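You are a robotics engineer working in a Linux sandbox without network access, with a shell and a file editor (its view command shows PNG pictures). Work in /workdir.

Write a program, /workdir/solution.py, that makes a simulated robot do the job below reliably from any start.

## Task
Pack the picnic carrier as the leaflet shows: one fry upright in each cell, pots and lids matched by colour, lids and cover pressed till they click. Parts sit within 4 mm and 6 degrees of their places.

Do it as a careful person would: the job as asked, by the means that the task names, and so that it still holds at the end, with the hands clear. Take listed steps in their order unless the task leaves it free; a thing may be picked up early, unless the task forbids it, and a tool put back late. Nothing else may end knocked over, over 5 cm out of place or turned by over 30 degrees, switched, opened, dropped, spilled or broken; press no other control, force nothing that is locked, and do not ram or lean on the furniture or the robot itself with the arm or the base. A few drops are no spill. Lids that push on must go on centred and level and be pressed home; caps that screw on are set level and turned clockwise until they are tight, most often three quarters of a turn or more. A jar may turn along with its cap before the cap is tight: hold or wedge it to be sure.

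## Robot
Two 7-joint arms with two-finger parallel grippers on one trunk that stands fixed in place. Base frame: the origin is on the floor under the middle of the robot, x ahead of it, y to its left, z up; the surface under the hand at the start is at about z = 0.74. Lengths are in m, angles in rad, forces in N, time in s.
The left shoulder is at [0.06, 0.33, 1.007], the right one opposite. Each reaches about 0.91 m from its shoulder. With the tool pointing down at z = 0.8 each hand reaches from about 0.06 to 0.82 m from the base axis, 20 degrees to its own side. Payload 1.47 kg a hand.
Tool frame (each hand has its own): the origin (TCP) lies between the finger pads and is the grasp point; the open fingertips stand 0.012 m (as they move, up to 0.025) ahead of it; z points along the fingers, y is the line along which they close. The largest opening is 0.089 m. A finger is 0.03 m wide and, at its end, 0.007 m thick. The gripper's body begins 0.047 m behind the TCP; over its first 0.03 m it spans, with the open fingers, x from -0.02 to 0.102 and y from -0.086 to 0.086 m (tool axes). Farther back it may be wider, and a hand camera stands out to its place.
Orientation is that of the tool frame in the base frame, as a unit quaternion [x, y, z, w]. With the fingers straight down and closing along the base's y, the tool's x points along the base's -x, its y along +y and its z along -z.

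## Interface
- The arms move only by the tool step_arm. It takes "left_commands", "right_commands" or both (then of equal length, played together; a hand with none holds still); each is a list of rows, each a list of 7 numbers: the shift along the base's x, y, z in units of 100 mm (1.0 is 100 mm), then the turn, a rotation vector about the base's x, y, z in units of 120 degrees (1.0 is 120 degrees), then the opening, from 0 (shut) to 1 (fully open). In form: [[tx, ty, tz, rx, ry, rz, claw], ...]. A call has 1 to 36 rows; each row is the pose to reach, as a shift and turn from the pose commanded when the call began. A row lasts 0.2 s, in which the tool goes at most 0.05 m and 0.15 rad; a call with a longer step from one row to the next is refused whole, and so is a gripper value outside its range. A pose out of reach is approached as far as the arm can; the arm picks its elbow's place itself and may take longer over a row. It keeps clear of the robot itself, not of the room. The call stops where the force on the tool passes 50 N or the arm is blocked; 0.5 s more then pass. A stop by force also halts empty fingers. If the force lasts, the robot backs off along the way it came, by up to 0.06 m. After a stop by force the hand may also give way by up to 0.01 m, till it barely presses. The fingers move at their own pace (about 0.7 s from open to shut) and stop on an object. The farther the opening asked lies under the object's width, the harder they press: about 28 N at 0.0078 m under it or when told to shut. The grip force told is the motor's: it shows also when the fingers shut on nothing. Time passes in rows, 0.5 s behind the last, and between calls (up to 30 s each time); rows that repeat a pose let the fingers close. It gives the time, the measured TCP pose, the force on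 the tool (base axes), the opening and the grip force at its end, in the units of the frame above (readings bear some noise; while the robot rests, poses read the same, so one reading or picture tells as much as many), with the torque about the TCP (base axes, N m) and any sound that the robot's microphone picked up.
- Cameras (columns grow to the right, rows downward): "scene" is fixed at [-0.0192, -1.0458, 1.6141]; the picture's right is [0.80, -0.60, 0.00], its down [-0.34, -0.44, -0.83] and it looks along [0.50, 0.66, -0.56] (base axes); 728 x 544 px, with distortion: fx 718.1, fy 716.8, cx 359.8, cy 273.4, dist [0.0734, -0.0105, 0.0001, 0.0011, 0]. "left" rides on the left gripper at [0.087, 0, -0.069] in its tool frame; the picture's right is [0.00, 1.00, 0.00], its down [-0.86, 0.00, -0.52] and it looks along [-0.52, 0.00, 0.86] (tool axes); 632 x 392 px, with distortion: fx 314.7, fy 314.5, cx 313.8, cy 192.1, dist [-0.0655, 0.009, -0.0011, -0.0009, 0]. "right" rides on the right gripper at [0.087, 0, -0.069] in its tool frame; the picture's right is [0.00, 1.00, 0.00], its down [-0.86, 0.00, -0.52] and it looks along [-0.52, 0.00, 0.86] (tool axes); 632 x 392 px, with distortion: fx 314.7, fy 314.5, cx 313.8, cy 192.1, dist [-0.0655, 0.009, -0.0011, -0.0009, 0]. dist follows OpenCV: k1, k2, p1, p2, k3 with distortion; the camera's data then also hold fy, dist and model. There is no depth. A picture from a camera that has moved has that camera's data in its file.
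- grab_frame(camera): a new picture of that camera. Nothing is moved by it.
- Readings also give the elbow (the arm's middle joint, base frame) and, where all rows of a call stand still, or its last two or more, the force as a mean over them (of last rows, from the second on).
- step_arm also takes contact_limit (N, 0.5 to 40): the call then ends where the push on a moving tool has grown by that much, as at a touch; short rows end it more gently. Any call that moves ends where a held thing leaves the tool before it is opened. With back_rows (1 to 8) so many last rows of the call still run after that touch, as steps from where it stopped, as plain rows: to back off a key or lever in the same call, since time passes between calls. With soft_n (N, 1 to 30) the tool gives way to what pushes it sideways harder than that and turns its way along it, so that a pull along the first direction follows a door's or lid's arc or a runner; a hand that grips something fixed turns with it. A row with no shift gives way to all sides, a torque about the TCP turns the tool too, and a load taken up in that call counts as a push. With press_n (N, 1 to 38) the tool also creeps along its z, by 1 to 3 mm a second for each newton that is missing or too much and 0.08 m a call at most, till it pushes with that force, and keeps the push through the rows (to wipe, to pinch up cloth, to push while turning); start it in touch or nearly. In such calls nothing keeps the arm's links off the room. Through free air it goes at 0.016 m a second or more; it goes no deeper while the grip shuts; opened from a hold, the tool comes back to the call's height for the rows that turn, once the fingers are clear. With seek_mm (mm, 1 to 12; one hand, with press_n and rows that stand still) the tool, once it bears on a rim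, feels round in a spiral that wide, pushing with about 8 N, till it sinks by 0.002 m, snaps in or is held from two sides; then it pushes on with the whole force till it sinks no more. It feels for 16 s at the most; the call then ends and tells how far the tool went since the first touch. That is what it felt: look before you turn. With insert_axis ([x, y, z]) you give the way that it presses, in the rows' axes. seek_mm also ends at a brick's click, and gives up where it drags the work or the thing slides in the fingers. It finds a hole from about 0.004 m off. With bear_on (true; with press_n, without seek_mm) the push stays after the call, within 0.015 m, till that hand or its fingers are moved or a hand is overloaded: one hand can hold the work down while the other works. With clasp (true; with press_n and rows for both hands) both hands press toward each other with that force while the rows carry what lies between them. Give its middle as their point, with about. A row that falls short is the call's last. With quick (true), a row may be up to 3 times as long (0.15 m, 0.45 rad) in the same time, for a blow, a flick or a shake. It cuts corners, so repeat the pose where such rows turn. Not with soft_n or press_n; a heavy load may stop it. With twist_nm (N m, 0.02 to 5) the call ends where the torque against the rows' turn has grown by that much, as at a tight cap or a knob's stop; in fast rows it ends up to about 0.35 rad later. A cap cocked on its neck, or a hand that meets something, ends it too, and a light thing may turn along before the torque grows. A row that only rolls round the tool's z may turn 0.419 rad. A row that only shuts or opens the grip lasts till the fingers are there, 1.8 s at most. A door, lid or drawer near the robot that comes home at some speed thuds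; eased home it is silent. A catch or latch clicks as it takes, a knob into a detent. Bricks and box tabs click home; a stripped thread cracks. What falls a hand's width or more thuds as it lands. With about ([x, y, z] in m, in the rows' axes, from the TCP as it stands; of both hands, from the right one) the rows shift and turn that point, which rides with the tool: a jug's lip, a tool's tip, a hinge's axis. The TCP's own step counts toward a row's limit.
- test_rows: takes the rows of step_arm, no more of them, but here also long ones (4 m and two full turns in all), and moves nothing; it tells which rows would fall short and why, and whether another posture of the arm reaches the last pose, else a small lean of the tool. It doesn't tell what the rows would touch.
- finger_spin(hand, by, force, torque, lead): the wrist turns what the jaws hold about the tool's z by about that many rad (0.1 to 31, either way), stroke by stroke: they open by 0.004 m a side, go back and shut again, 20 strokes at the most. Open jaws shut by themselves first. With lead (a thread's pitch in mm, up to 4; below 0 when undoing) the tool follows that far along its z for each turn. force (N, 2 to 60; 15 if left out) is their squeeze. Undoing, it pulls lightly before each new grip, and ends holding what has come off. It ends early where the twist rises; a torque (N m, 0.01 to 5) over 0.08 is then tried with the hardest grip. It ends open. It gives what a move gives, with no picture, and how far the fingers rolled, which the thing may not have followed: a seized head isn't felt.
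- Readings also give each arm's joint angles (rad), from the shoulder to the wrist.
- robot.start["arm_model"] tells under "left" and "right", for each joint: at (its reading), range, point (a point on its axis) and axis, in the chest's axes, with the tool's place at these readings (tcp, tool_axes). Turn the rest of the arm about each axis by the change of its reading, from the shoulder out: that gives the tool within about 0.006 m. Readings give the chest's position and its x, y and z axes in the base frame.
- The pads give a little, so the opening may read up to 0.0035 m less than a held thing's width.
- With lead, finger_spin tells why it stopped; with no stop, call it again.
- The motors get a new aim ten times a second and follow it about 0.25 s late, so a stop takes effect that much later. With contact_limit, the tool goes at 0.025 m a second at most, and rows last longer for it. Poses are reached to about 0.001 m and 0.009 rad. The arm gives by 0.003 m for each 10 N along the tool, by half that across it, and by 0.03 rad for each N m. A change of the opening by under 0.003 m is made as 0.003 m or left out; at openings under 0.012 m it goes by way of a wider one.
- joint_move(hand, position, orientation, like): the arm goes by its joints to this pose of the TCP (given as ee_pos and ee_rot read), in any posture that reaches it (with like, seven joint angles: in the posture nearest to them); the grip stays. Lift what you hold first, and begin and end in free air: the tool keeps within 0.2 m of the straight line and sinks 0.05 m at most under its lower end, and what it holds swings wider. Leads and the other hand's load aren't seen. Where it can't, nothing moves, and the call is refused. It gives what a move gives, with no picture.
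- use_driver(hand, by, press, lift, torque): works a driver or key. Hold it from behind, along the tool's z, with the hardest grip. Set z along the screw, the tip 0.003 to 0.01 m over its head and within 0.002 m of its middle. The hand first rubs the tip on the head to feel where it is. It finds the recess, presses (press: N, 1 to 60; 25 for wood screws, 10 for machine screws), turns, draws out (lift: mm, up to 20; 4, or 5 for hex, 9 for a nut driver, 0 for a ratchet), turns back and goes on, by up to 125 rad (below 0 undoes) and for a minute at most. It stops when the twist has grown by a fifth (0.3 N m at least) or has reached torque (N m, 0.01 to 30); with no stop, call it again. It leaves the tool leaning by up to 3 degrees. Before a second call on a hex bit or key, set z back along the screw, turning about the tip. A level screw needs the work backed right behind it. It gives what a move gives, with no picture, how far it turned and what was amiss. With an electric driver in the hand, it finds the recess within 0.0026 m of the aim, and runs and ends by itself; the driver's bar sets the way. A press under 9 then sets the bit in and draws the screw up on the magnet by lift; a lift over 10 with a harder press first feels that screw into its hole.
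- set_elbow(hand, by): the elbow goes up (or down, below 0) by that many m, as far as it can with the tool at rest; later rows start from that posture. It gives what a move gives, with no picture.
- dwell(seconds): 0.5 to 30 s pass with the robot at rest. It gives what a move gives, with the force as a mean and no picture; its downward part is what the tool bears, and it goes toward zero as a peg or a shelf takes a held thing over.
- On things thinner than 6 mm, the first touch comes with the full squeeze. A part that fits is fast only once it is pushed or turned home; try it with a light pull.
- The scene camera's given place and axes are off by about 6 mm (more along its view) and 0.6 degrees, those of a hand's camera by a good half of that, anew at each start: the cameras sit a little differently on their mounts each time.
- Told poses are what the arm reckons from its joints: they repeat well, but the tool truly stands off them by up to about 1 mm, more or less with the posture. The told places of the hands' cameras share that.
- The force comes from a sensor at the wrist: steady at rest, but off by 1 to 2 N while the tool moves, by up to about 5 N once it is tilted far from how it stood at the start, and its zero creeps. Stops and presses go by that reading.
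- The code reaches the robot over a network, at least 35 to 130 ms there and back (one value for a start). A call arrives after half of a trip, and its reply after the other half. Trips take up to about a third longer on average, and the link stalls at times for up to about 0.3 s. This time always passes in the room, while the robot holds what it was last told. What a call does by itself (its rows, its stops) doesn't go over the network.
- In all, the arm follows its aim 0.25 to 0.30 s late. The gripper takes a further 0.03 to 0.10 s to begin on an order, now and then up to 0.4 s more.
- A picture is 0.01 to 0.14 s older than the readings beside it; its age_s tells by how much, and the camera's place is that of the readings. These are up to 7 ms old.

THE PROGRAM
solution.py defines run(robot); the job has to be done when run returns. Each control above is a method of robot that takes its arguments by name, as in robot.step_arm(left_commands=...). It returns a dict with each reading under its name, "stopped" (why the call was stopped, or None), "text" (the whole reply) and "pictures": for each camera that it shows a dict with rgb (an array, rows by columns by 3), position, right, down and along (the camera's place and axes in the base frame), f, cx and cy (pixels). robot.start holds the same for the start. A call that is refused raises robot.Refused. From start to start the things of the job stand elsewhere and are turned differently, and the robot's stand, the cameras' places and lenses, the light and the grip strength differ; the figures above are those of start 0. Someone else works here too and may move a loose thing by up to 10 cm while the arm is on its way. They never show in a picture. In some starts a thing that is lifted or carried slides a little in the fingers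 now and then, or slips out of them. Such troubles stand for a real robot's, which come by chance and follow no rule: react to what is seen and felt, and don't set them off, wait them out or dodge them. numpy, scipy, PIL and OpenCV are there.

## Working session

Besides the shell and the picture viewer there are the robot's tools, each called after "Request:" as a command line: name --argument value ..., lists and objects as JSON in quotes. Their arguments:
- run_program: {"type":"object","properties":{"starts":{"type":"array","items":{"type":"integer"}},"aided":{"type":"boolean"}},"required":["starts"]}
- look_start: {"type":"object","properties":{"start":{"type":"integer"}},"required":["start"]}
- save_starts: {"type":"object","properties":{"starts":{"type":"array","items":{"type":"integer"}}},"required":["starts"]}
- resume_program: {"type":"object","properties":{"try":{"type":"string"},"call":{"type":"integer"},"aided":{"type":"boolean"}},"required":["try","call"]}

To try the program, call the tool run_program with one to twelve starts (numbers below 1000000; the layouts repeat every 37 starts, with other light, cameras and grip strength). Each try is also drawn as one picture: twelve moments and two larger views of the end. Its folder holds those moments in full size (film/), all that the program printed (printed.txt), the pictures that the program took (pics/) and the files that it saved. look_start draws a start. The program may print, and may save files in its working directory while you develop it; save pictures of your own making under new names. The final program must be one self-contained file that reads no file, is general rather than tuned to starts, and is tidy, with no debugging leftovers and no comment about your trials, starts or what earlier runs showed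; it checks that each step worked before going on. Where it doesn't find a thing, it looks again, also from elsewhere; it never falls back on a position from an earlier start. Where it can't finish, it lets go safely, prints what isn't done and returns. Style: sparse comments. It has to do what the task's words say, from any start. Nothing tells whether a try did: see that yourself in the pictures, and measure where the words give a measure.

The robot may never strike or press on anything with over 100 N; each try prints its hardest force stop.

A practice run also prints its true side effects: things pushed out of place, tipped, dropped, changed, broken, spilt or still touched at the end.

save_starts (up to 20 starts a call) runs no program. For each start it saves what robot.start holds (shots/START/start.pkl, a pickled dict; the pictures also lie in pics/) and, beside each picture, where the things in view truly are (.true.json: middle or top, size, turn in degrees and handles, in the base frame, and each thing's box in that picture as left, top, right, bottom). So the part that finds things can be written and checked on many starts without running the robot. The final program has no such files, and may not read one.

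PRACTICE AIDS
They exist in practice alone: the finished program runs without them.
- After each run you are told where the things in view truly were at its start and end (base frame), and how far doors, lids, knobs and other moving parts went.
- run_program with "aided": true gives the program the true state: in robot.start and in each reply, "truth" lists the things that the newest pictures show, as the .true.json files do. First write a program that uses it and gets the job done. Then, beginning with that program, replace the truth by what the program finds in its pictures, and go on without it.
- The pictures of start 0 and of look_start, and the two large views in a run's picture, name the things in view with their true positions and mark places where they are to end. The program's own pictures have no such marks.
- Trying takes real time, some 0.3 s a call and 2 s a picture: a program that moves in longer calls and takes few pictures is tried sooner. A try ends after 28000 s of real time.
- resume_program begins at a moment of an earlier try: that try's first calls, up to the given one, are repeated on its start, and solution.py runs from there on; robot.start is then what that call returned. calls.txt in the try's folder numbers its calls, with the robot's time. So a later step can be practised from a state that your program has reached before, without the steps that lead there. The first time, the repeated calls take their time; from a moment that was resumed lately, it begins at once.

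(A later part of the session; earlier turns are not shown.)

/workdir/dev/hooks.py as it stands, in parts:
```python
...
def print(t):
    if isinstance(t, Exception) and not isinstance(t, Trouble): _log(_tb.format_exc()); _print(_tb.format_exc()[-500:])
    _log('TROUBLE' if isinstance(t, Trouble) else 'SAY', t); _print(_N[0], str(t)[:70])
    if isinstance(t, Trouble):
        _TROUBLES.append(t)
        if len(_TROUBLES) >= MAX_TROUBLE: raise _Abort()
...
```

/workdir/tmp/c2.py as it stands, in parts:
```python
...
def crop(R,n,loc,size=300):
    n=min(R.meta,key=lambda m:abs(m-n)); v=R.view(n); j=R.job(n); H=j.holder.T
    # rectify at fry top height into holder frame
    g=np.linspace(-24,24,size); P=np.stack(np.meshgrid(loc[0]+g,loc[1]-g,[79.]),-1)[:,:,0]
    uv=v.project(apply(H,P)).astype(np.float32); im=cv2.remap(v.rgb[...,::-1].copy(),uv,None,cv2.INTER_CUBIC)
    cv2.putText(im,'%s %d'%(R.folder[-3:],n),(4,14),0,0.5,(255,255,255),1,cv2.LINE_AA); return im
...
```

```bash
cd /workdir && cat dev/ck.py
```

```text
"""stdin lines: start  base x y yaw | holder x y yaw | fry x y yaw ... -> offsets from holder cells and from the base's ideal cells"""
import sys,numpy as np
def R(a): a=np.radians(a); return np.array([[np.cos(a),-np.sin(a)],[np.sin(a),np.cos(a)]])
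C=np.array([(x,y) for x in (-33,0,33) for y in (-16.5,16.5)])
for l in sys.stdin:
    v=[float(x) for x in l.replace('|',' ').split()]
    if not v: continue
    b,h,*F=np.array(v[1:]).reshape(-1,3); out=[]; w=0
    for f in F:
        p=R(-h[2])@(f[:2]-h[:2]); d=min((p-c for c in C),key=np.linalg.norm)
        p=R(-b[2])@(f[:2]-b[:2])-(-30,-27.5); e=min((p-c for c in C),key=np.linalg.norm)
        out.append('%.1f/%.1f/%+d'%(np.linalg.norm(d),np.linalg.norm(e),(f[2]-h[2]+45)%90-45))
    print(int(v[0]),' '.join(out))
```

```bash
cd /workdir && cp solution.py tmp/final_052.py
```

```text
(no output)
```

Request:
run_program --starts '[308,309,310,311,312,313,326,327,328,329,330,331]'

```text
start 308: the program ran to its end; ended at 988 s after 567 calls; force stops 0; side effects: none; picture: runs/052_start308/film.png
truly, at the start (base frame, m): carrier base middle [0.688, -0.094, 0.754], turned 167.0 degrees; mayonnaise pot middle [0.594, -0.365, 0.761], turned 52.0 degrees; horseradish pot middle [0.606, -0.447, 0.761], turned -79.0 degrees; mustard pot middle [0.638, -0.231, 0.761], turned -41.0 degrees; ice pack middle [0.581, 0.161, 0.771], turned 61.0 degrees; parmesan shaker middle [0.781, -0.231, 0.773], turned -122.0 degrees; fry holder middle [0.506, 0.003, 0.765], turned 130.0 degrees; long divider middle [0.748, 0.06, 0.771], turned -104.0 degrees; short divider middle [0.709, 0.07, 0.771], turned -104.0 degrees; short divider middle [0.67, 0.08, 0.771], turned -104.0 degrees; zucchini fry middle [0.704, 0.276, 0.762], turned -79.0 degrees; zucchini fry middle [0.71, 0.235, 0.762], turned -86.0 degrees; zucchini fry middle [0.717, 0.185, 0.762], turned -80.0 degrees; zucchini fry middle [0.81, 0.294, 0.762], turned -84.0 degrees; zucchini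 fry middle [0.817, 0.245, 0.762], turned -78.0 degrees; zucchini fry middle [0.823, 0.202, 0.762], turned -82.0 degrees
truly, at the end (base frame, m): carrier base middle [0.587, -0.044, 0.754], turned 167.0 degrees; mayonnaise pot middle [0.632, -0.092, 0.767], turned 67.0 degrees; horseradish pot middle [0.579, -0.08, 0.767], turned -106.0 degrees; mustard pot middle [0.525, -0.068, 0.767], turned -39.0 degrees; ice pack middle [0.536, -0.029, 0.777], turned 167.0 degrees; parmesan shaker middle [0.545, 0.007, 0.779], turned -105.0 degrees; fry holder middle [0.622, -0.024, 0.771], turned 167.0 degrees; long divider middle [0.622, -0.024, 0.775], turned 167.0 degrees; short divider middle [0.638, -0.028, 0.775], turned -103.0 degrees; short divider middle [0.606, -0.02, 0.775], turned -103.0 degrees; zucchini fry middle [0.593, -0.002, 0.788], turned 167.0 degrees; zucchini fry middle [0.658, -0.014, 0.788], turned -13.0 degrees; zucchini fry middle [0.619, -0.041, 0.788], turned 167.0 degrees; zucchini fry middle [0.626, -0.009, 0.788], turned -14.0 degrees; zucchini fry middle [0.651, -0.049, 0.788], turned -13.0 degrees; zucchini fry middle [0.587, -0.034, 0.788], turned -14.0 degrees
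the grip on the purple lid missed
the carrier is packed

start 309: the program ran to its end; ended at 1040 s after 549 calls; force stops 0; side effects: none; picture: runs/052_start309/film.png
truly, at the start (base frame, m): carrier base middle [0.612, 0.077, 0.754], turned -16.0 degrees; mayonnaise pot middle [0.618, -0.196, 0.761], turned -89.0 degrees; horseradish pot middle [0.505, -0.308, 0.761], turned -104.0 degrees; mustard pot middle [0.722, -0.097, 0.761], turned 115.0 degrees; ice pack middle [0.504, 0.351, 0.771], turned 65.0 degrees; parmesan shaker middle [0.765, 0.084, 0.773], turned 116.0 degrees; fry holder middle [0.529, 0.246, 0.765], turned 35.0 degrees; long divider middle [0.729, 0.273, 0.771], turned -84.0 degrees; short divider middle [0.69, 0.269, 0.771], turned -84.0 degrees; short divider middle [0.65, 0.265, 0.771], turned -84.0 degrees; zucchini fry middle [0.657, 0.483, 0.762], turned -93.0 degrees; zucchini fry middle [0.652, 0.442, 0.762], turned -100.0 degrees; zucchini fry middle [0.647, 0.393, 0.762], turned -94.0 degrees; zucchini fry middle [0.764, 0.475, 0.762], turned -98.0 degrees; zucchini fry middle [0.759, 0.426, 0.762], turned -92.0 degrees; zucchini fry middle [0.755, 0.383, 0.762], turned -96.0 degrees
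truly, at the end (base frame, m): carrier base middle [0.622, 0.083, 0.754], turned -16.0 degrees; mayonnaise pot middle [0.579, 0.134, 0.767], turned -60.0 degrees; horseradish pot middle [0.632, 0.119, 0.767], turned -58.0 degrees; mustard pot middle [0.686, 0.103, 0.767], turned 39.0 degrees; ice pack middle [0.673, 0.064, 0.777], turned -16.0 degrees; parmesan shaker middle [0.662, 0.029, 0.779], turned 115.0 degrees; fry holder middle [0.586, 0.065, 0.771], turned -16.0 degrees; long divider middle [0.587, 0.065, 0.775], turned 164.0 degrees; short divider middle [0.571, 0.069, 0.775], turned -106.0 degrees; short divider middle [0.602, 0.06, 0.775], turned -106.0 degrees; zucchini fry middle [0.55, 0.059, 0.788], turned 163.0 degrees; zucchini fry middle [0.591, 0.082, 0.788], turned -16.0 degrees; zucchini fry middle [0.583, 0.049, 0.788], turned 164.0 degrees; zucchini fry middle [0.622, 0.071, 0.788], turned -16.0 degrees; zucchini fry middle [0.557, 0.09, 0.788], turned -106.0 degrees; zucchini fry middle [0.612, 0.039, 0.788], turned 164.0 degrees
the grip on the purple pot missed
the carrier is packed

start 310: the program ran to its end; ended at 1226 s after 683 calls; force stops 0; side effects: none; picture: runs/052_start310/film.png
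truly, at the start (base frame, m): carrier base middle [0.639, -0.121, 0.754], turned -112.0 degrees; mayonnaise pot middle [0.584, -0.394, 0.761], turned -66.0 degrees; horseradish pot middle [0.56, -0.5, 0.761], turned -150.0 degrees; mustard pot middle [0.693, -0.293, 0.761], turned -141.0 degrees; ice pack middle [0.445, 0.114, 0.771], turned 50.0 degrees; parmesan shaker middle [0.583, -0.298, 0.773], turned 45.0 degrees; fry holder middle [0.466, -0.005, 0.765], turned -112.0 degrees; long divider middle [0.717, 0.08, 0.771], turned -95.0 degrees; short divider middle [0.677, 0.084, 0.771], turned -95.0 degrees; short divider middle [0.637, 0.087, 0.771], turned -95.0 degrees; zucchini fry middle [0.519, 0.292, 0.762], turned -76.0 degrees; zucchini fry middle [0.527, 0.252, 0.762], turned -83.0 degrees; zucchini fry middle [0.537, 0.203, 0.762], turned -77.0 degrees; zucchini fry middle [0.625, 0.317, 0.762], turned -81.0 degrees; zucchini fry middle [0.634, 0.268, 0.762], turned -75.0 degrees; zucchini fry middle [0.643, 0.225, 0.762], turned -79.0 degrees
truly, at the end (base frame, m): carrier base middle [0.622, -0.09, 0.754], turned -113.0 degrees; horseradish pot middle [0.656, -0.105, 0.767], turned -128.0 degrees; mustard pot middle [0.635, -0.155, 0.767], turned -134.0 degrees; ice pack middle [0.598, -0.139, 0.777], turned -113.0 degrees; parmesan shaker middle [0.564, -0.124, 0.779], turned 52.0 degrees; fry holder middle [0.609, -0.052, 0.771], turned -113.0 degrees; long divider middle [0.609, -0.052, 0.775], turned -112.0 degrees; short divider middle [0.615, -0.037, 0.775], turned -23.0 degrees; short divider middle [0.603, -0.067, 0.775], turned -23.0 degrees; zucchini fry middle [0.592, -0.047, 0.788], turned -113.0 degrees; zucchini fry middle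 [0.625, -0.058, 0.788], turned 67.0 degrees; zucchini fry middle [0.606, -0.014, 0.788], turned 158.0 degrees; zucchini fry middle [0.581, -0.078, 0.788], turned 158.0 degrees; zucchini fry middle [0.635, -0.026, 0.788], turned -22.0 degrees; zucchini fry middle [0.611, -0.088, 0.788], turned -22.0 degrees; white pot lid middle [0.677, -0.054, 0.786], turned 30.0 degrees
the carrier is packed

start 311: the program ran to its end; ended at 1027 s after 575 calls; force stops 0; side effects: none; picture: runs/052_start311/film.png
truly, at the start (base frame, m): carrier base middle [0.675, 0.061, 0.754], turned 177.0 degrees; mayonnaise pot middle [0.683, -0.174, 0.761], turned 169.0 degrees; horseradish pot middle [0.603, -0.357, 0.761], turned -153.0 degrees; mustard pot middle [0.598, -0.141, 0.761], turned -91.0 degrees; ice pack middle [0.521, 0.183, 0.771], turned 159.0 degrees; parmesan shaker middle [0.762, -0.058, 0.773], turned 142.0 degrees; fry holder middle [0.498, -0.01, 0.765], turned 152.0 degrees; long divider middle [0.708, 0.267, 0.771], turned -85.0 degrees; short divider middle [0.668, 0.263, 0.771], turned -85.0 degrees; short divider middle [0.628, 0.26, 0.771], turned -85.0 degrees; zucchini fry middle [0.605, 0.464, 0.762], turned -77.0 degrees; zucchini fry middle [0.621, 0.375, 0.762], turned -78.0 degrees; zucchini fry middle [0.711, 0.486, 0.762], turned -82.0 degrees; zucchini fry middle [0.72, 0.437, 0.762], turned -76.0 degrees; zucchini fry middle [0.727, 0.395, 0.762], turned -80.0 degrees; white pot lid middle [0.505, -0.297, 0.746], turned 143.0 degrees
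truly, at the end (base frame, m): carrier base middle [0.682, 0.06, 0.754], turned 177.0 degrees; mayonnaise pot middle [0.736, 0.021, 0.767], turned 105.0 degrees; ice pack middle [0.629, 0.067, 0.777], turned 177.0 degrees; parmesan shaker middle [0.632, 0.104, 0.779], turned 144.0 degrees; fry holder middle [0.713, 0.087, 0.771], turned 177.0 degrees; long divider middle [0.713, 0.087, 0.775], turned -3.0 degrees; short divider middle [0.696, 0.088, 0.775], turned -93.0 degrees; short divider middle [0.729, 0.086, 0.775], turned -93.0 degrees; zucchini fry middle [0.714, 0.104, 0.788], turned -3.0 degrees; zucchini fry middle [0.711, 0.069, 0.788], turned -3.0 degrees; zucchini fry middle [0.682, 0.105, 0.788], turned -3.0 degrees; zucchini fry middle [0.747, 0.1, 0.788], turned -3.0 degrees; zucchini fry middle [0.68, 0.072, 0.788], turned -3.0 degrees; zucchini fry middle [0.745, 0.069, 0.788], turned -2.0 degrees; white pot lid middle [0.736, 0.021, 0.786], turned 169.0 degrees; purple pot lid middle [0.68, 0.024, 0.786], turned -35.0 degrees
the carrier is packed

start 312: the program ran to its end; ended at 1012 s after 552 calls; force stops 0; side effects: none; picture: runs/052_start312/film.png
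truly, at the start (base frame, m): carrier base middle [0.589, 0.091, 0.754], turned -83.0 degrees; mayonnaise pot middle [0.446, -0.07, 0.761], turned -71.0 degrees; horseradish pot middle [0.565, -0.202, 0.761], turned 123.0 degrees; mustard pot middle [0.631, -0.071, 0.761], turned -151.0 degrees; ice pack middle [0.456, 0.407, 0.771], turned 41.0 degrees; parmesan shaker middle [0.744, 0.083, 0.773], turned -157.0 degrees; fry holder middle [0.494, 0.263, 0.765], turned 91.0 degrees; long divider middle [0.696, 0.283, 0.771], turned -85.0 degrees; short divider middle [0.656, 0.279, 0.771], turned -85.0 degrees; short divider middle [0.616, 0.276, 0.771], turned -85.0 degrees; zucchini fry middle [0.624, 0.524, 0.762], turned -108.0 degrees; zucchini fry middle [0.609, 0.486, 0.762], turned -115.0 degrees; zucchini fry middle [0.591, 0.439, 0.762], turned -109.0 degrees; zucchini fry middle [0.726, 0.488, 0.762], turned -113.0 degrees; zucchini fry middle [0.708, 0.442, 0.762], turned -107.0 degrees; zucchini fry middle [0.692, 0.401, 0.762], turned -111.0 degrees
truly, at the end (base frame, m): carrier base middle [0.594, 0.09, 0.754], turned -83.0 degrees; mustard pot middle [0.637, 0.04, 0.767], turned -144.0 degrees; ice pack middle [0.597, 0.036, 0.777], turned 97.0 degrees; parmesan shaker middle [0.56, 0.032, 0.779], turned -164.0 degrees; fry holder middle [0.563, 0.116, 0.771], turned -83.0 degrees; long divider middle [0.564, 0.116, 0.775], turned -83.0 degrees; short divider middle [0.562, 0.132, 0.775], turned 7.0 degrees; short divider middle [0.565, 0.1, 0.775], turned -173.0 degrees; zucchini fry middle [0.55, 0.082, 0.788], turned -173.0 degrees; zucchini fry middle [0.548, 0.114, 0.788], turned -81.0 degrees; zucchini fry middle [0.579, 0.119, 0.788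], turned 6.0 degrees; zucchini fry middle [0.582, 0.086, 0.788], turned -174.0 degrees; zucchini fry middle [0.543, 0.148, 0.788], turned 7.0 degrees; zucchini fry middle [0.577, 0.151, 0.788], turned 7.0 degrees; white pot lid middle [0.623, 0.149, 0.786], turned -56.0 degrees; purple pot lid middle [0.63, 0.094, 0.786], turned -128.0 degrees
the carrier is packed

start 313: the program ran to its end; ended at 983 s after 551 calls; force stops 0; side effects: none; picture: runs/052_start313/film.png
truly, at the start (base frame, m): carrier base middle [0.614, 0.05, 0.754], turned -178.0 degrees; mayonnaise pot middle [0.674, -0.192, 0.761], turned -110.0 degrees; horseradish pot middle [0.687, -0.297, 0.761], turned 43.0 degrees; mustard pot middle [0.629, -0.096, 0.761], turned 74.0 degrees; ice pack middle [0.49, 0.397, 0.771], turned -120.0 degrees; parmesan shaker middle [0.746, -0.08, 0.773], turned 179.0 degrees; fry holder middle [0.529, 0.233, 0.765], turned 52.0 degrees; long divider middle [0.711, 0.216, 0.771], turned -106.0 degrees; short divider middle [0.672, 0.227, 0.771], turned -106.0 degrees; short divider middle [0.634, 0.238, 0.771], turned -106.0 degrees; zucchini fry middle [0.671, 0.436, 0.762], turned -73.0 degrees; zucchini fry middle [0.68, 0.396, 0.762], turned -80.0 degrees; zucchini fry middle [0.692, 0.347, 0.762], turned -74.0 degrees; zucchini fry middle [0.775, 0.465, 0.762], turned -78.0 degrees; zucchini fry middle [0.787, 0.416, 0.762], turned -72.0 degrees; zucchini fry middle [0.797, 0.374, 0.762], turned -76.0 degrees
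truly, at the end (base frame, m): carrier base middle [0.62, 0.054, 0.754], turned -178.0 degrees; mayonnaise pot middle [0.677, 0.018, 0.767], turned -94.0 degrees; horseradish pot middle [0.621, 0.017, 0.767], turned -16.0 degrees; mustard pot middle [0.567, 0.015, 0.767], turned 91.0 degrees; ice pack middle [0.567, 0.055, 0.777], turned -178.0 degrees; parmesan shaker middle [0.565, 0.093, 0.779], turned -164.0 degrees; fry holder middle [0.65, 0.083, 0.771], turned 2.0 degrees; long divider middle [0.651, 0.083, 0.775], turned -178.0 degrees; short divider middle [0.667, 0.084, 0.775], turned -88.0 degrees; short divider middle [0.634, 0.083, 0.775], turned -88.0 degrees; zucchini fry middle [0.649, 0.101, 0.788], turned 2.0 degrees; zucchini fry middle [0.649, 0.066, 0.788], turned 3.0 degrees; zucchini fry middle [0.683, 0.101, 0.788], turned 2.0 degrees; zucchini fry middle [0.617, 0.066, 0.788], turned -178.0 degrees; zucchini fry middle [0.683, 0.066, 0.788], turned 1.0 degrees; zucchini fry middle [0.616, 0.097, 0.788], turned 2.0 degrees
the grip on the white lid missed
the carrier is packed

start 326: the program ran to its end; ended at 1155 s after 604 calls; force stops 0; side effects: none; picture: runs/052_start326/film.png
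truly, at the start (base frame, m): carrier base middle [0.622, -0.027, 0.754], turned 151.0 degrees; mayonnaise pot middle [0.565, -0.264, 0.761], turned -112.0 degrees; horseradish pot middle [0.51, -0.387, 0.761], turned 156.0 degrees; mustard pot middle [0.532, -0.19, 0.761], turned -65.0 degrees; ice pack middle [0.491, 0.272, 0.771], turned 54.0 degrees; parmesan shaker middle [0.44, -0.044, 0.773], turned 48.0 degrees; fry holder middle [0.509, 0.158, 0.765], turned 3.0 degrees; long divider middle [0.711, 0.17, 0.771], turned -95.0 degrees; short divider middle [0.672, 0.174, 0.771], turned -95.0 degrees; short divider middle [0.632, 0.178, 0.771], turned -95.0 degrees; zucchini fry middle [0.662, 0.418, 0.762], turned -99.0 degrees; zucchini fry middle [0.653, 0.377, 0.762], turned -106.0 degrees; zucchini fry middle [0.643, 0.329, 0.762], turned -100.0 degrees; zucchini fry middle [0.768, 0.398, 0.762], turned -104.0 degrees; zucchini fry middle [0.758, 0.349, 0.762], turned -98.0 degrees; zucchini fry middle [0.748, 0.307, 0.762], turned -102.0 degrees
truly, at the end (base frame, m): carrier base middle [0.63, -0.023, 0.754], turned 152.0 degrees; mayonnaise pot middle [0.661, -0.081, 0.767], turned -95.0 degrees; horseradish pot middle [0.612, -0.055, 0.767], turned 158.0 degrees; mustard pot middle [0.564, -0.029, 0.767], turned -49.0 degrees; ice pack middle [0.584, 0.006, 0.777], turned -29.0 degrees; parmesan shaker middle [0.602, 0.039, 0.779], turned 49.0 degrees; fry holder middle [0.669, -0.011, 0.771], turned 152.0 degrees; long divider middle [0.669, -0.011, 0.775], turned -28.0 degrees; short divider middle [0.655, -0.003, 0.775], turned -118.0 degrees; short divider middle [0.684, -0.019, 0.775], turned -119.0 degrees; zucchini fry middle [0.662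, -0.026, 0.788], turned -28.0 degrees; zucchini fry middle [0.632, -0.011, 0.788], turned 152.0 degrees; zucchini fry middle [0.648, 0.019, 0.788], turned 151.0 degrees; zucchini fry middle [0.69, -0.043, 0.788], turned 151.0 degrees; zucchini fry middle [0.705, -0.011, 0.788], turned -29.0 degrees; zucchini fry middle [0.678, 0.004, 0.788], turned 152.0 degrees
the carrier is packed

start 327: the program ran to its end; ended at 1069 s after 590 calls; force stops 0; side effects: none; picture: runs/052_start327/film.png
truly, at the start (base frame, m): carrier base middle [0.562, -0.121, 0.754], turned 38.0 degrees; mayonnaise pot middle [0.616, -0.325, 0.761], turned 0.0 degrees; horseradish pot middle [0.531, -0.367, 0.761], turned -115.0 degrees; mustard pot middle [0.539, -0.297, 0.761], turned -82.0 degrees; ice pack middle [0.408, 0.214, 0.771], turned -77.0 degrees; parmesan shaker middle [0.406, -0.203, 0.773], turned -104.0 degrees; fry holder middle [0.449, 0.076, 0.765], turned 90.0 degrees; long divider middle [0.645, 0.08, 0.771], turned -93.0 degrees; short divider middle [0.605, 0.082, 0.771], turned -93.0 degrees; short divider middle [0.565, 0.084, 0.771], turned -93.0 degrees; zucchini fry middle [0.637, 0.316, 0.762], turned -87.0 degrees; zucchini fry middle [0.637, 0.274, 0.762], turned -94.0 degrees; zucchini fry middle [0.637, 0.224, 0.762], turned -88.0 degrees; zucchini fry middle [0.745, 0.319, 0.762], turned -92.0 degrees; zucchini fry middle [0.745, 0.269, 0.762], turned -86.0 degrees; zucchini fry middle [0.745, 0.226, 0.762], turned -90.0 degrees
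truly, at the end (base frame, m): carrier base middle [0.566, -0.119, 0.754], turned 38.0 degrees; mayonnaise pot middle [0.5, -0.123, 0.767], turned 24.0 degrees; horseradish pot middle [0.543, -0.089, 0.767], turned -138.0 degrees; mustard pot middle [0.586, -0.056, 0.767], turned 16.0 degrees; ice pack middle [0.611, -0.089, 0.777], turned -142.0 degrees; parmesan shaker middle [0.634, -0.118, 0.779], turned -110.0 degrees; fry holder middle [0.559, -0.159, 0.771], turned 37.0 degrees; long divider middle [0.559, -0.158, 0.775], turned -143.0 degrees; short divider middle [0.572, -0.148, 0.775], turned -53.0 degrees; short divider middle [0.546, -0.168, 0.775], turned -53.0 degrees; zucchini fry middle [0.576, -0.125, 0.788], turned 127.0 degrees; zucchini fry middle [0.548, -0.146, 0.788], turned 127.0 degrees; zucchini fry middle [0.523, -0.164, 0.788], turned 128.0 degrees; zucchini fry middle [0.543, -0.192, 0.788], turned 129.0 degrees; zucchini fry middle [0.57, -0.171, 0.788], turned 127.0 degrees; zucchini fry middle [0.596, -0.151, 0.788], turned 127.0 degrees
the grip on the yellow pot missed
the carrier is packed

start 328: the program ran to its end; ended at 1104 s after 606 calls; force stops 0; side effects: none; picture: runs/052_start328/film.png
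truly, at the start (base frame, m): carrier base middle [0.651, -0.026, 0.754], turned 3.0 degrees; mayonnaise pot middle [0.643, -0.25, 0.761], turned 4.0 degrees; horseradish pot middle [0.657, -0.326, 0.761], turned -79.0 degrees; mustard pot middle [0.706, -0.158, 0.761], turned 2.0 degrees; ice pack middle [0.559, 0.263, 0.771], turned -112.0 degrees; parmesan shaker middle [0.591, -0.413, 0.773], turned 171.0 degrees; fry holder middle [0.546, 0.126, 0.765], turned 107.0 degrees; long divider middle [0.75, 0.115, 0.771], turned -86.0 degrees; short divider middle [0.71, 0.113, 0.771], turned -86.0 degrees; short divider middle [0.67, 0.11, 0.771], turned -86.0 degrees; zucchini fry middle [0.724, 0.371, 0.762], turned -111.0 degrees; zucchini fry middle [0.707, 0.333, 0.762], turned -118.0 degrees; zucchini fry middle [0.686, 0.288, 0.762], turned -112.0 degrees; zucchini fry middle [0.823, 0.329, 0.762], turned -116.0 degrees; zucchini fry middle [0.803, 0.284, 0.762], turned -110.0 degrees; zucchini fry middle [0.785, 0.244, 0.762], turned -114.0 degrees
truly, at the end (base frame, m): carrier base middle [0.657, -0.022, 0.754], turned 3.0 degrees; mayonnaise pot middle [0.6, 0.012, 0.767], turned 23.0 degrees; horseradish pot middle [0.655, 0.014, 0.767], turned -136.0 degrees; mustard pot middle [0.711, 0.017, 0.767], turned 19.0 degrees; ice pack middle [0.711, -0.023, 0.777], turned -177.0 degrees; parmesan shaker middle [0.714, -0.061, 0.779], turned -156.0 degrees; fry holder middle [0.629, -0.051, 0.771], turned 2.0 degrees; long divider middle [0.629, -0.051, 0.775], turned 2.0 degrees; short divider middle [0.612, -0.052, 0.775], turned -88.0 degrees; short divider middle [0.645, -0.05, 0.775], turned -88.0 degrees; zucchini fry middle [0.596, -0.07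, 0.788], turned 92.0 degrees; zucchini fry middle [0.63, -0.068, 0.788], turned 2.0 degrees; zucchini fry middle [0.628, -0.034, 0.788], turned 2.0 degrees; zucchini fry middle [0.662, -0.033, 0.788], turned 2.0 degrees; zucchini fry middle [0.663, -0.066, 0.788], turned 93.0 degrees; zucchini fry middle [0.596, -0.037, 0.788], turned 2.0 degrees
the carrier is packed

start 329: the program ran to its end; ended at 995 s after 543 calls; force stops 0; side effects: none; picture: runs/052_start329/film.png
truly, at the start (base frame, m): carrier base middle [0.685, 0.095, 0.754], turned 53.0 degrees; mayonnaise pot middle [0.643, -0.157, 0.761], turned -105.0 degrees; horseradish pot middle [0.66, -0.328, 0.761], turned -109.0 degrees; mustard pot middle [0.637, -0.063, 0.761], turned -88.0 degrees; ice pack middle [0.565, 0.451, 0.771], turned -27.0 degrees; parmesan shaker middle [0.597, -0.224, 0.773], turned 172.0 degrees; fry holder middle [0.591, 0.294, 0.765], turned 151.0 degrees; long divider middle [0.772, 0.275, 0.771], turned -91.0 degrees; short divider middle [0.732, 0.275, 0.771], turned -91.0 degrees; short divider middle [0.692, 0.276, 0.771], turned -91.0 degrees; zucchini fry middle [0.688, 0.521, 0.762], turned -81.0 degrees; zucchini fry middle [0.692, 0.48, 0.762], turned -88.0 degrees; zucchini fry middle [0.697, 0.43, 0.762], turned -82.0 degrees; zucchini fry middle [0.796, 0.535, 0.762], turned -86.0 degrees; zucchini fry middle [0.8, 0.486, 0.762], turned -80.0 degrees; zucchini fry middle [0.805, 0.442, 0.762], turned -84.0 degrees
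truly, at the end (base frame, m): carrier base middle [0.694, 0.095, 0.754], turned 53.0 degrees; horseradish pot middle [0.665, 0.117, 0.767], turned -131.0 degrees; mustard pot middle [0.698, 0.161, 0.767], turned -20.0 degrees; ice pack middle [0.729, 0.135, 0.777], turned -128.0 degrees; parmesan shaker middle [0.76, 0.112, 0.779], turned -165.0 degrees; fry holder middle [0.698, 0.053, 0.771], turned 53.0 degrees; long divider middle [0.699, 0.054, 0.775], turned -127.0 degrees; short divider middle [0.689, 0.04, 0.775], turned -37.0 degrees; short divider middle [0.709, 0.066, 0.775], turned -37.0 degrees; zucchini fry middle [0.711, 0.042, 0.788], turned 142.0 degrees; zucchini fry middle [0.691, 0.017, 0.788], turned 142.0 degrees; zucchini fry middle [0.665, 0.035, 0.788], turned 143.0 degrees; zucchini fry middle [0.732, 0.071, 0.788], turned 143.0 degrees; zucchini fry middle [0.706, 0.092, 0.788], turned 143.0 degrees; zucchini fry middle [0.685, 0.064, 0.788], turned 143.0 degrees; white pot lid middle [0.631, 0.073, 0.786], turned 85.0 degrees
the carrier is packed

start 330: the program ran to its end; ended at 1170 s after 638 calls; force stops 0; side effects: none; picture: runs/052_start330/film.png
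truly, at the start (base frame, m): carrier base middle [0.605, 0.088, 0.754], turned -16.0 degrees; mayonnaise pot middle [0.604, -0.194, 0.761], turned -94.0 degrees; horseradish pot middle [0.494, -0.248, 0.761], turned -115.0 degrees; mustard pot middle [0.519, -0.055, 0.761], turned -22.0 degrees; ice pack middle [0.452, 0.181, 0.771], turned 112.0 degrees; parmesan shaker middle [0.635, -0.11, 0.773], turned 34.0 degrees; fry holder middle [0.508, 0.321, 0.765], turned -156.0 degrees; long divider middle [0.701, 0.28, 0.771], turned -75.0 degrees; short divider middle [0.662, 0.269, 0.771], turned -75.0 degrees; short divider middle [0.624, 0.259, 0.771], turned -75.0 degrees; zucchini fry middle [0.511, 0.526, 0.762], turned -87.0 degrees; zucchini fry middle [0.511, 0.485, 0.762], turned -94.0 degrees; zucchini fry middle [0.512, 0.435, 0.762], turned -88.0 degrees; zucchini fry middle [0.619, 0.53, 0.762], turned -92.0 degrees; zucchini fry middle [0.619, 0.48, 0.762], turned -86.0 degrees; zucchini fry middle [0.62, 0.437, 0.762], turned -90.0 degrees
truly, at the end (base frame, m): carrier base middle [0.609, 0.087, 0.754], turned -16.0 degrees; horseradish pot middle [0.619, 0.123, 0.767], turned -70.0 degrees; mustard pot middle [0.672, 0.108, 0.767], turned -8.0 degrees; ice pack middle [0.66, 0.069, 0.777], turned 164.0 degrees; parmesan shaker middle [0.65, 0.032, 0.779], turned 48.0 degrees; fry holder middle [0.574, 0.068, 0.771], turned 164.0 degrees; long divider middle [0.574, 0.067, 0.775], turned -15.0 degrees; short divider middle [0.558, 0.072, 0.775], turned -106.0 degrees; short divider middle [0.59, 0.063, 0.775], turned -106.0 degrees; zucchini fry middle [0.578, 0.083, 0.788], turned -104.0 degrees; zucchini fry middle [0.609, 0.076, 0.788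], turned -103.0 degrees; zucchini fry middle [0.57, 0.052, 0.788], turned -17.0 degrees; zucchini fry middle [0.537, 0.062, 0.788], turned 74.0 degrees; zucchini fry middle [0.6, 0.042, 0.788], turned 164.0 degrees; zucchini fry middle [0.545, 0.093, 0.788], turned -105.0 degrees; white pot lid middle [0.567, 0.137, 0.786], turned 58.0 degrees
the carrier is packed

start 331: the program ran to its end; ended at 1104 s after 589 calls; force stops 0; side effects: none; picture: runs/052_start331/film.png
truly, at the start (base frame, m): carrier base middle [0.634, 0.024, 0.754], turned 36.0 degrees; mayonnaise pot middle [0.56, -0.265, 0.761], turned 98.0 degrees; horseradish pot middle [0.615, -0.347, 0.761], turned -111.0 degrees; mustard pot middle [0.547, -0.137, 0.761], turned -91.0 degrees; ice pack middle [0.468, 0.461, 0.771], turned -74.0 degrees; parmesan shaker middle [0.472, -0.068, 0.773], turned 18.0 degrees; fry holder middle [0.48, 0.247, 0.765], turned -30.0 degrees; long divider middle [0.689, 0.261, 0.771], turned -96.0 degrees; short divider middle [0.649, 0.265, 0.771], turned -96.0 degrees; short divider middle [0.609, 0.269, 0.771], turned -96.0 degrees; zucchini fry middle [0.582, 0.455, 0.762], turned -84.0 degrees; zucchini fry middle [0.584, 0.414, 0.762], turned -91.0 degrees; zucchini fry middle [0.587, 0.364, 0.762], turned -85.0 degrees; zucchini fry middle [0.689, 0.464, 0.762], turned -89.0 degrees; zucchini fry middle [0.692, 0.414, 0.762], turned -83.0 degrees; zucchini fry middle [0.695, 0.371, 0.762], turned -87.0 degrees
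truly, at the end (base frame, m): carrier base middle [0.642, 0.027, 0.754], turned 36.0 degrees; mayonnaise pot middle [0.577, 0.025, 0.767], turned 113.0 degrees; horseradish pot middle [0.621, 0.057, 0.767], turned -135.0 degrees; mustard pot middle [0.666, 0.088, 0.767], turned -87.0 degrees; ice pack middle [0.689, 0.055, 0.777], turned -145.0 degrees; parmesan shaker middle [0.71, 0.025, 0.779], turned 39.0 degrees; fry holder middle [0.635, -0.013, 0.771], turned 36.0 degrees; long divider middle [0.636, -0.014, 0.775], turned -144.0 degrees; short divider middle [0.622, -0.024, 0.775], turned 126.0 degrees; short divider middle [0.649, -0.004, 0.775], turned -54.0 degrees; zucchini fry middle [0.626, 0.001, 0.788], turned -144.0 degrees; zucchini fry middle [0.617, -0.047, 0.788], turned 126.0 degrees; zucchini fry middle [0.645, -0.028, 0.788], turned 126.0 degrees; zucchini fry middle [0.6, -0.018, 0.788], turned 126.0 degrees; zucchini fry middle [0.652, 0.02, 0.788], turned 127.0 degrees; zucchini fry middle [0.67, -0.008, 0.788], turned 126.0 degrees
the carrier is packed
```

```bash
cd /workdir && python dev/ck.py <<E
308 587 -44 167 622 -24 167 593 -2 167 658 -14 -13 619 -41 167 626 -9 -14 651 -49 -13 587 -34 -14
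309 622 83 -16 586 65 -16 550 59 163 591 82 -16 583 49 164 622 71 -16 557 90 -106 612 39 164
310 622 -90 -113 609 -52 -113 592 -47 -113 625 -58 67 606 -14 158 581 -78 158 635 -26 -22 611 -88 -22
311 682 60 177 713 87 177 714 104 -3 711 69 -3 682 105 -3 747 100 -3 680 72 -3 745 69 -2
312 594 90 -83 563 116 -83 550 82 -173 548 114 -81 579 119 6 582 86 -174 543 148 7 577 151 7
313 620 54 -178 650 83 2 649 101 2 649 66 3 683 101 2 617 66 -178 683 66 1 616 97 2
326 630 -23 152 669 -11 152 662 -26 -28 632 -11 152 648 19 151 690 -43 151 705 -11 -29 678 4 152
327 566 -119 38 559 -159 37 576 -125 127 548 -146 127 523 -164 128 543 -192 129 570 -171 127 596 -151 127
328 657 -22 3 629 -51 2 596 -70 92 630 -68 2 628 -34 2 662 -33 2 663 -66 93 596 -37 2
329 694 95 53 698 53 53 711 42 142 691 17 142 665 35 143 732 71 143 706 92 143 685 64 143
330 609 87 -16 574 68 164 578 83 -104 609 76 -103 570 52 -17 537 62 74 600 42 164 545 93 -105
331 642 27 36 635 -13 36 626 1 -144 617 -47 126 645 -28 126 600 -18 126 652 20 127 670 -8 126
E
ls runs/052_start308 runs/052_start308/film | head -40; for d in runs/052_*; do echo "$d: $(cat $d/printed.txt | tr '\n' ';')"; done
```

```text
308 1.6/1.8/+0 1.4/1.3/+0 1.2/1.0/+0 1.1/1.1/-1 1.6/1.6/+0 1.6/1.5/-1
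309 0.8/1.2/-1 1.2/1.6/+0 1.6/2.0/+0 0.8/0.6/+0 1.8/1.4/+0 1.6/1.2/+0
310 2.3/2.2/+0 0.9/1.4/+0 1.4/0.8/+1 2.1/2.5/+1 2.9/2.3/+1 0.9/0.6/+1
311 0.5/1.7/+0 1.9/1.6/+0 1.1/1.1/+0 1.8/0.7/+0 0.9/1.0/+0 0.2/1.4/+1
312 1.0/0.8/+0 1.4/1.4/+2 1.1/0.7/-1 1.6/1.5/-1 1.3/0.9/+0 1.7/1.6/+0
313 1.6/2.1/+0 1.7/0.6/+1 0.7/1.8/+0 0.9/1.2/+0 1.8/1.3/-1 1.4/1.0/+0
326 0.9/1.4/+0 0.9/1.0/+0 0.4/1.7/-1 2.0/0.8/-1 1.3/3.0/-1 1.3/2.4/+0
327 1.1/1.2/+0 1.1/1.1/+0 1.7/2.5/+1 0.4/0.6/+2 1.6/1.3/+0 1.5/1.0/+0
328 1.5/0.9/+0 0.7/0.8/+0 0.7/0.7/+0 0.7/1.4/+0 0.6/0.7/+1 1.4/1.5/+0
329 1.1/2.6/-1 0.4/1.2/-1 1.6/3.1/+0 1.8/1.1/+0 3.0/1.9/+0 1.1/0.5/+0
330 1.0/1.9/+2 1.8/0.4/+3 0.6/2.2/-1 1.1/0.7/+0 1.6/1.9/+0 1.8/0.9/+1
331 1.0/1.9/+0 1.6/1.4/+0 1.7/2.3/+0 1.7/2.7/+0 0.3/1.1/+1 1.7/1.2/+0
runs/052_start308:
calls.txt
film
film.png
pics
printed.txt
solution.py

runs/052_start308/film:
00_0s.png
01_38s.png
02_68s.png
03_109s.png
04_177s.png
05_245s.png
06_306s.png
07_424s.png
08_586s.png
09_769s.png
10_853s.png
11_988s.png
runs/052_start308: the grip on the purple lid missed;the carrier is packed;
runs/052_start309: the grip on the purple pot missed;the carrier is packed;
runs/052_start310: the carrier is packed;
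runs/052_start311: the carrier is packed;
runs/052_start312: the carrier is packed;
runs/052_start313: the grip on the white lid missed;the carrier is packed;
runs/052_start326: the carrier is packed;
runs/052_start327: the grip on the yellow pot missed;the carrier is packed;
runs/052_start328: the carrier is packed;
runs/052_start329: the carrier is packed;
runs/052_start330: the carrier is packed;
runs/052_start331: the carrier is packed;
```

View /workdir/runs/052_start308/film.png

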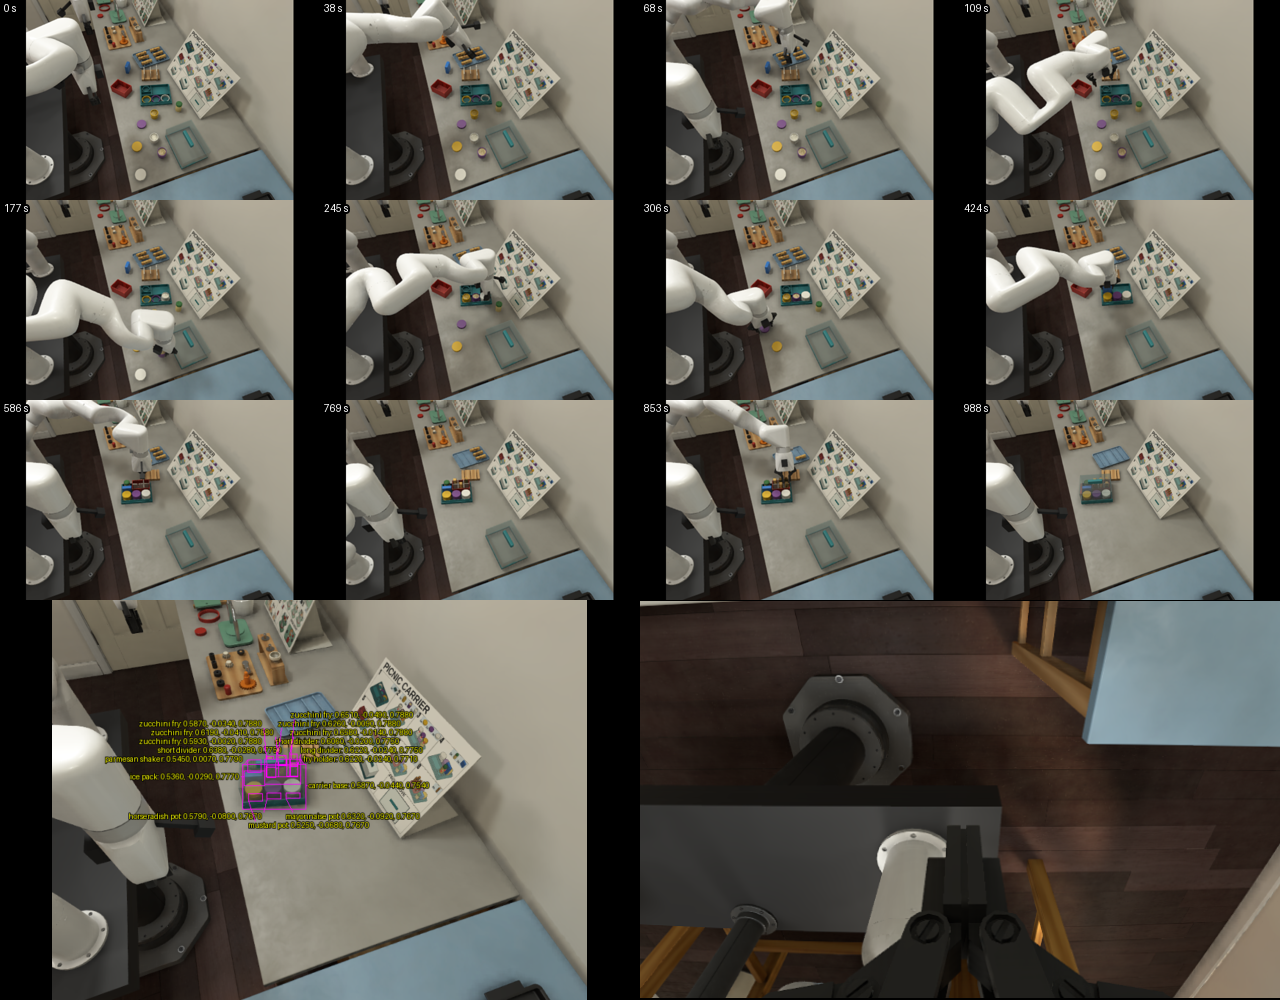

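```bash
cd /workdir && python - <<'E'
import numpy as np, glob
from PIL import Image, ImageDraw
def R(a): a=np.radians(a); return np.array([[np.cos(a),-np.sin(a)],[np.sin(a),np.cos(a)]])
D={
308:((587,-44,167),(632,-92),(579,-80),(525,-68),(536,-29,167),(545,7),(622,-24,167)),
309:((622,83,-16),(579,134),(632,119),(686,103),(673,64,-16),(662,29),(586,65,-16)),
310:((622,-90,-113),(677,-54),(656,-105),(635,-155),(598,-139,-113),(564,-124),(609,-52,-113)),
311:((682,60,177),(736,21),(680,24),None,(629,67,177),(632,104),(713,87,177)),
312:((594,90,-83),(623,149),(630,94),(637,40),(597,36,97),(560,32),(563,116,-83)),
313:((620,54,-178),(677,18),(621,17),(567,15),(567,55,-178),(565,93),(650,83,2)),
326:((630,-23,152),(661,-81),(612,-55),(564,-29),(584,6,-29),(602,39),(669,-11,152)),
327:((566,-119,38),(500,-123),(543,-89),(586,-56),(611,-89,-142),(634,-118),(559,-159,37)),
328:((657,-22,3),(600,12),(655,14),(711,17),(711,-23,-177),(714,-61),(629,-51,2)),
329:((694,95,53),(631,73),(665,117),(698,161),(729,135,-128),(760,112),(698,53,53)),
330:((609,87,-16),(567,137),(619,123),(672,108),(660,69,164),(650,32),(574,68,164)),
331:((642,27,36),(577,25),(621,57),(666,88),(689,55,-145),(710,25),(635,-13,36))}
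for s,(b,*P) in D.items():
    print(s,' '.join('     -     ' if p is None else '(%5.1f,%5.1f)'%tuple(R(-b[2])@(np.array(p[:2])-b[:2])) for p in P))
ims=[]
for d in sorted(glob.glob('runs/052_*')):
    f=sorted(glob.glob(d+'/film/11_*'))[0]
    im=Image.open(f).convert('RGB'); w,h=im.size
    im=im.crop((int(w*.25),int(h*.15),int(w*.75),int(h*.65))).resize((400,300),Image.LANCZOS)
    ImageDraw.Draw(im).text((4,4),d[-3:],fill=(255,255,0)); ims.append(im)
o=Image.new('RGB',(1600,900))
for i,im in enumerate(ims): o.paste(im,(i%4*400,i//4*300))
o.save('tmp/end_052.png')
E
grep -n -E "POT_|SLOTS|PLACES|SEAT" solution.py | head; head -c 600 runs/052_start308/calls.txt; for d in runs/052_*; do echo $d $(grep -c -i -E "click|snap" $d/calls.txt) $(grep -c -i thud $d/calls.txt); done; cmp solution.py runs/052_start308/solution.py && echo same
```

```text
308 (-54.6, 36.6) ( -0.3, 36.9) ( 55.0, 37.3) ( 53.1, -3.1) ( 52.4,-40.2) (-29.6,-27.4)
309 (-55.4, 37.2) ( -0.3, 37.4) ( 56.0, 36.9) ( 54.3, -4.2) ( 53.3,-40.9) (-29.6,-27.2)
310 (-54.6, 36.6) (  0.5, 37.2) ( 54.8, 37.4) ( 54.5, -2.9) ( 54.0,-40.1) (-29.9,-26.8)
311 (-56.0, 36.1) (  0.1, 36.1)      -      ( 53.3, -4.2) ( 52.2,-41.3) (-29.5,-28.6)
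312 (-55.0, 36.0) (  0.4, 36.2) ( 54.9, 36.6) ( 54.0, -3.6) ( 53.4,-40.8) (-29.6,-27.6)
313 (-55.7, 38.0) (  0.3, 37.0) ( 54.3, 37.1) ( 52.9, -2.8) ( 53.6,-40.9) (-31.0,-27.9)
326 (-54.6, 36.7) (  0.9, 36.7) ( 55.5, 36.3) ( 54.2, -4.0) ( 53.8,-41.6) (-28.8,-28.9)
327 (-54.5, 37.5) (  0.3, 37.8) ( 54.5, 37.3) ( 53.9, -4.1) ( 54.2,-41.1) (-30.1,-27.2)
328 (-55.1, 36.9) ( -0.1, 36.1) ( 56.0, 36.1) ( 53.9, -3.8) ( 54.9,-41.9) (-29.5,-27.5)
329 (-55.5, 37.1) (  0.1, 36.4) ( 55.1, 36.5) ( 53.0, -3.9) ( 53.3,-42.5) (-31.1,-28.5)
330 (-54.2, 36.5) ( -0.3, 37.4) ( 54.8, 37.6) ( 54.0, -3.2) ( 54.6,-41.6) (-28.4,-27.9)
331 (-53.8, 36.6) (  0.6, 36.6) ( 55.3, 35.2) ( 54.5, -5.0) ( 53.8,-41.6) (-29.2,-28.2)
268:SLOTS = 40, 0, -40
273:              *([(-42, y + s, 17.5), (42, y + s, 17.5)] for y in SLOTS for s in (-2.2, 2.2))], step=6)
1326:            for divider, y in zip((self.long, *self.shorts), SLOTS):
1430:        free = [y for y in SLOTS if thing.shape in DIVIDERS and self.rack.T is not None
1 5.0 s step_arm
2 6.8 s step_arm
3 11.8 s step_arm
4 13.6 s step_arm
5 15.6 s step_arm
6 16.6 s dwell
7 16.7 s grab_frame
8 18.7 s step_arm
9 19.7 s dwell
10 19.8 s grab_frame
11 22.2 s step_arm
12 23.2 s dwell
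13 23.3 s grab_frame
14 25.3 s step_arm
15 26.3 s dwell
16 26.4 s grab_frame
17 29.2 s step_arm
18 31.1 s step_arm
19 32.2 s dwell
20 32.2 s grab_frame
21 34.3 s step_arm
22 35.3 s dwell
23 35.3 s grab_frame
24 37.8 s step_arm
25 38.8 s dwell
26 38.8 s grab_frame
27 40.8 s step_arm
28 41.9 s dwell
29 41.9 s grab_frame
30 44.7 s step_arm
31 46.6 s joint_move
32 53.5 s step_arm
33 55.9 sruns/052_start308 0 0
runs/052_start309 0 0
runs/052_start310 0 0
runs/052_start311 0 0
runs/052_start312 0 0
runs/052_start313 0 0
runs/052_start326 0 0
runs/052_start327 0 0
runs/052_start328 0 0
runs/052_start329 0 0
runs/052_start330 0 0
runs/052_start331 0 0
same
```

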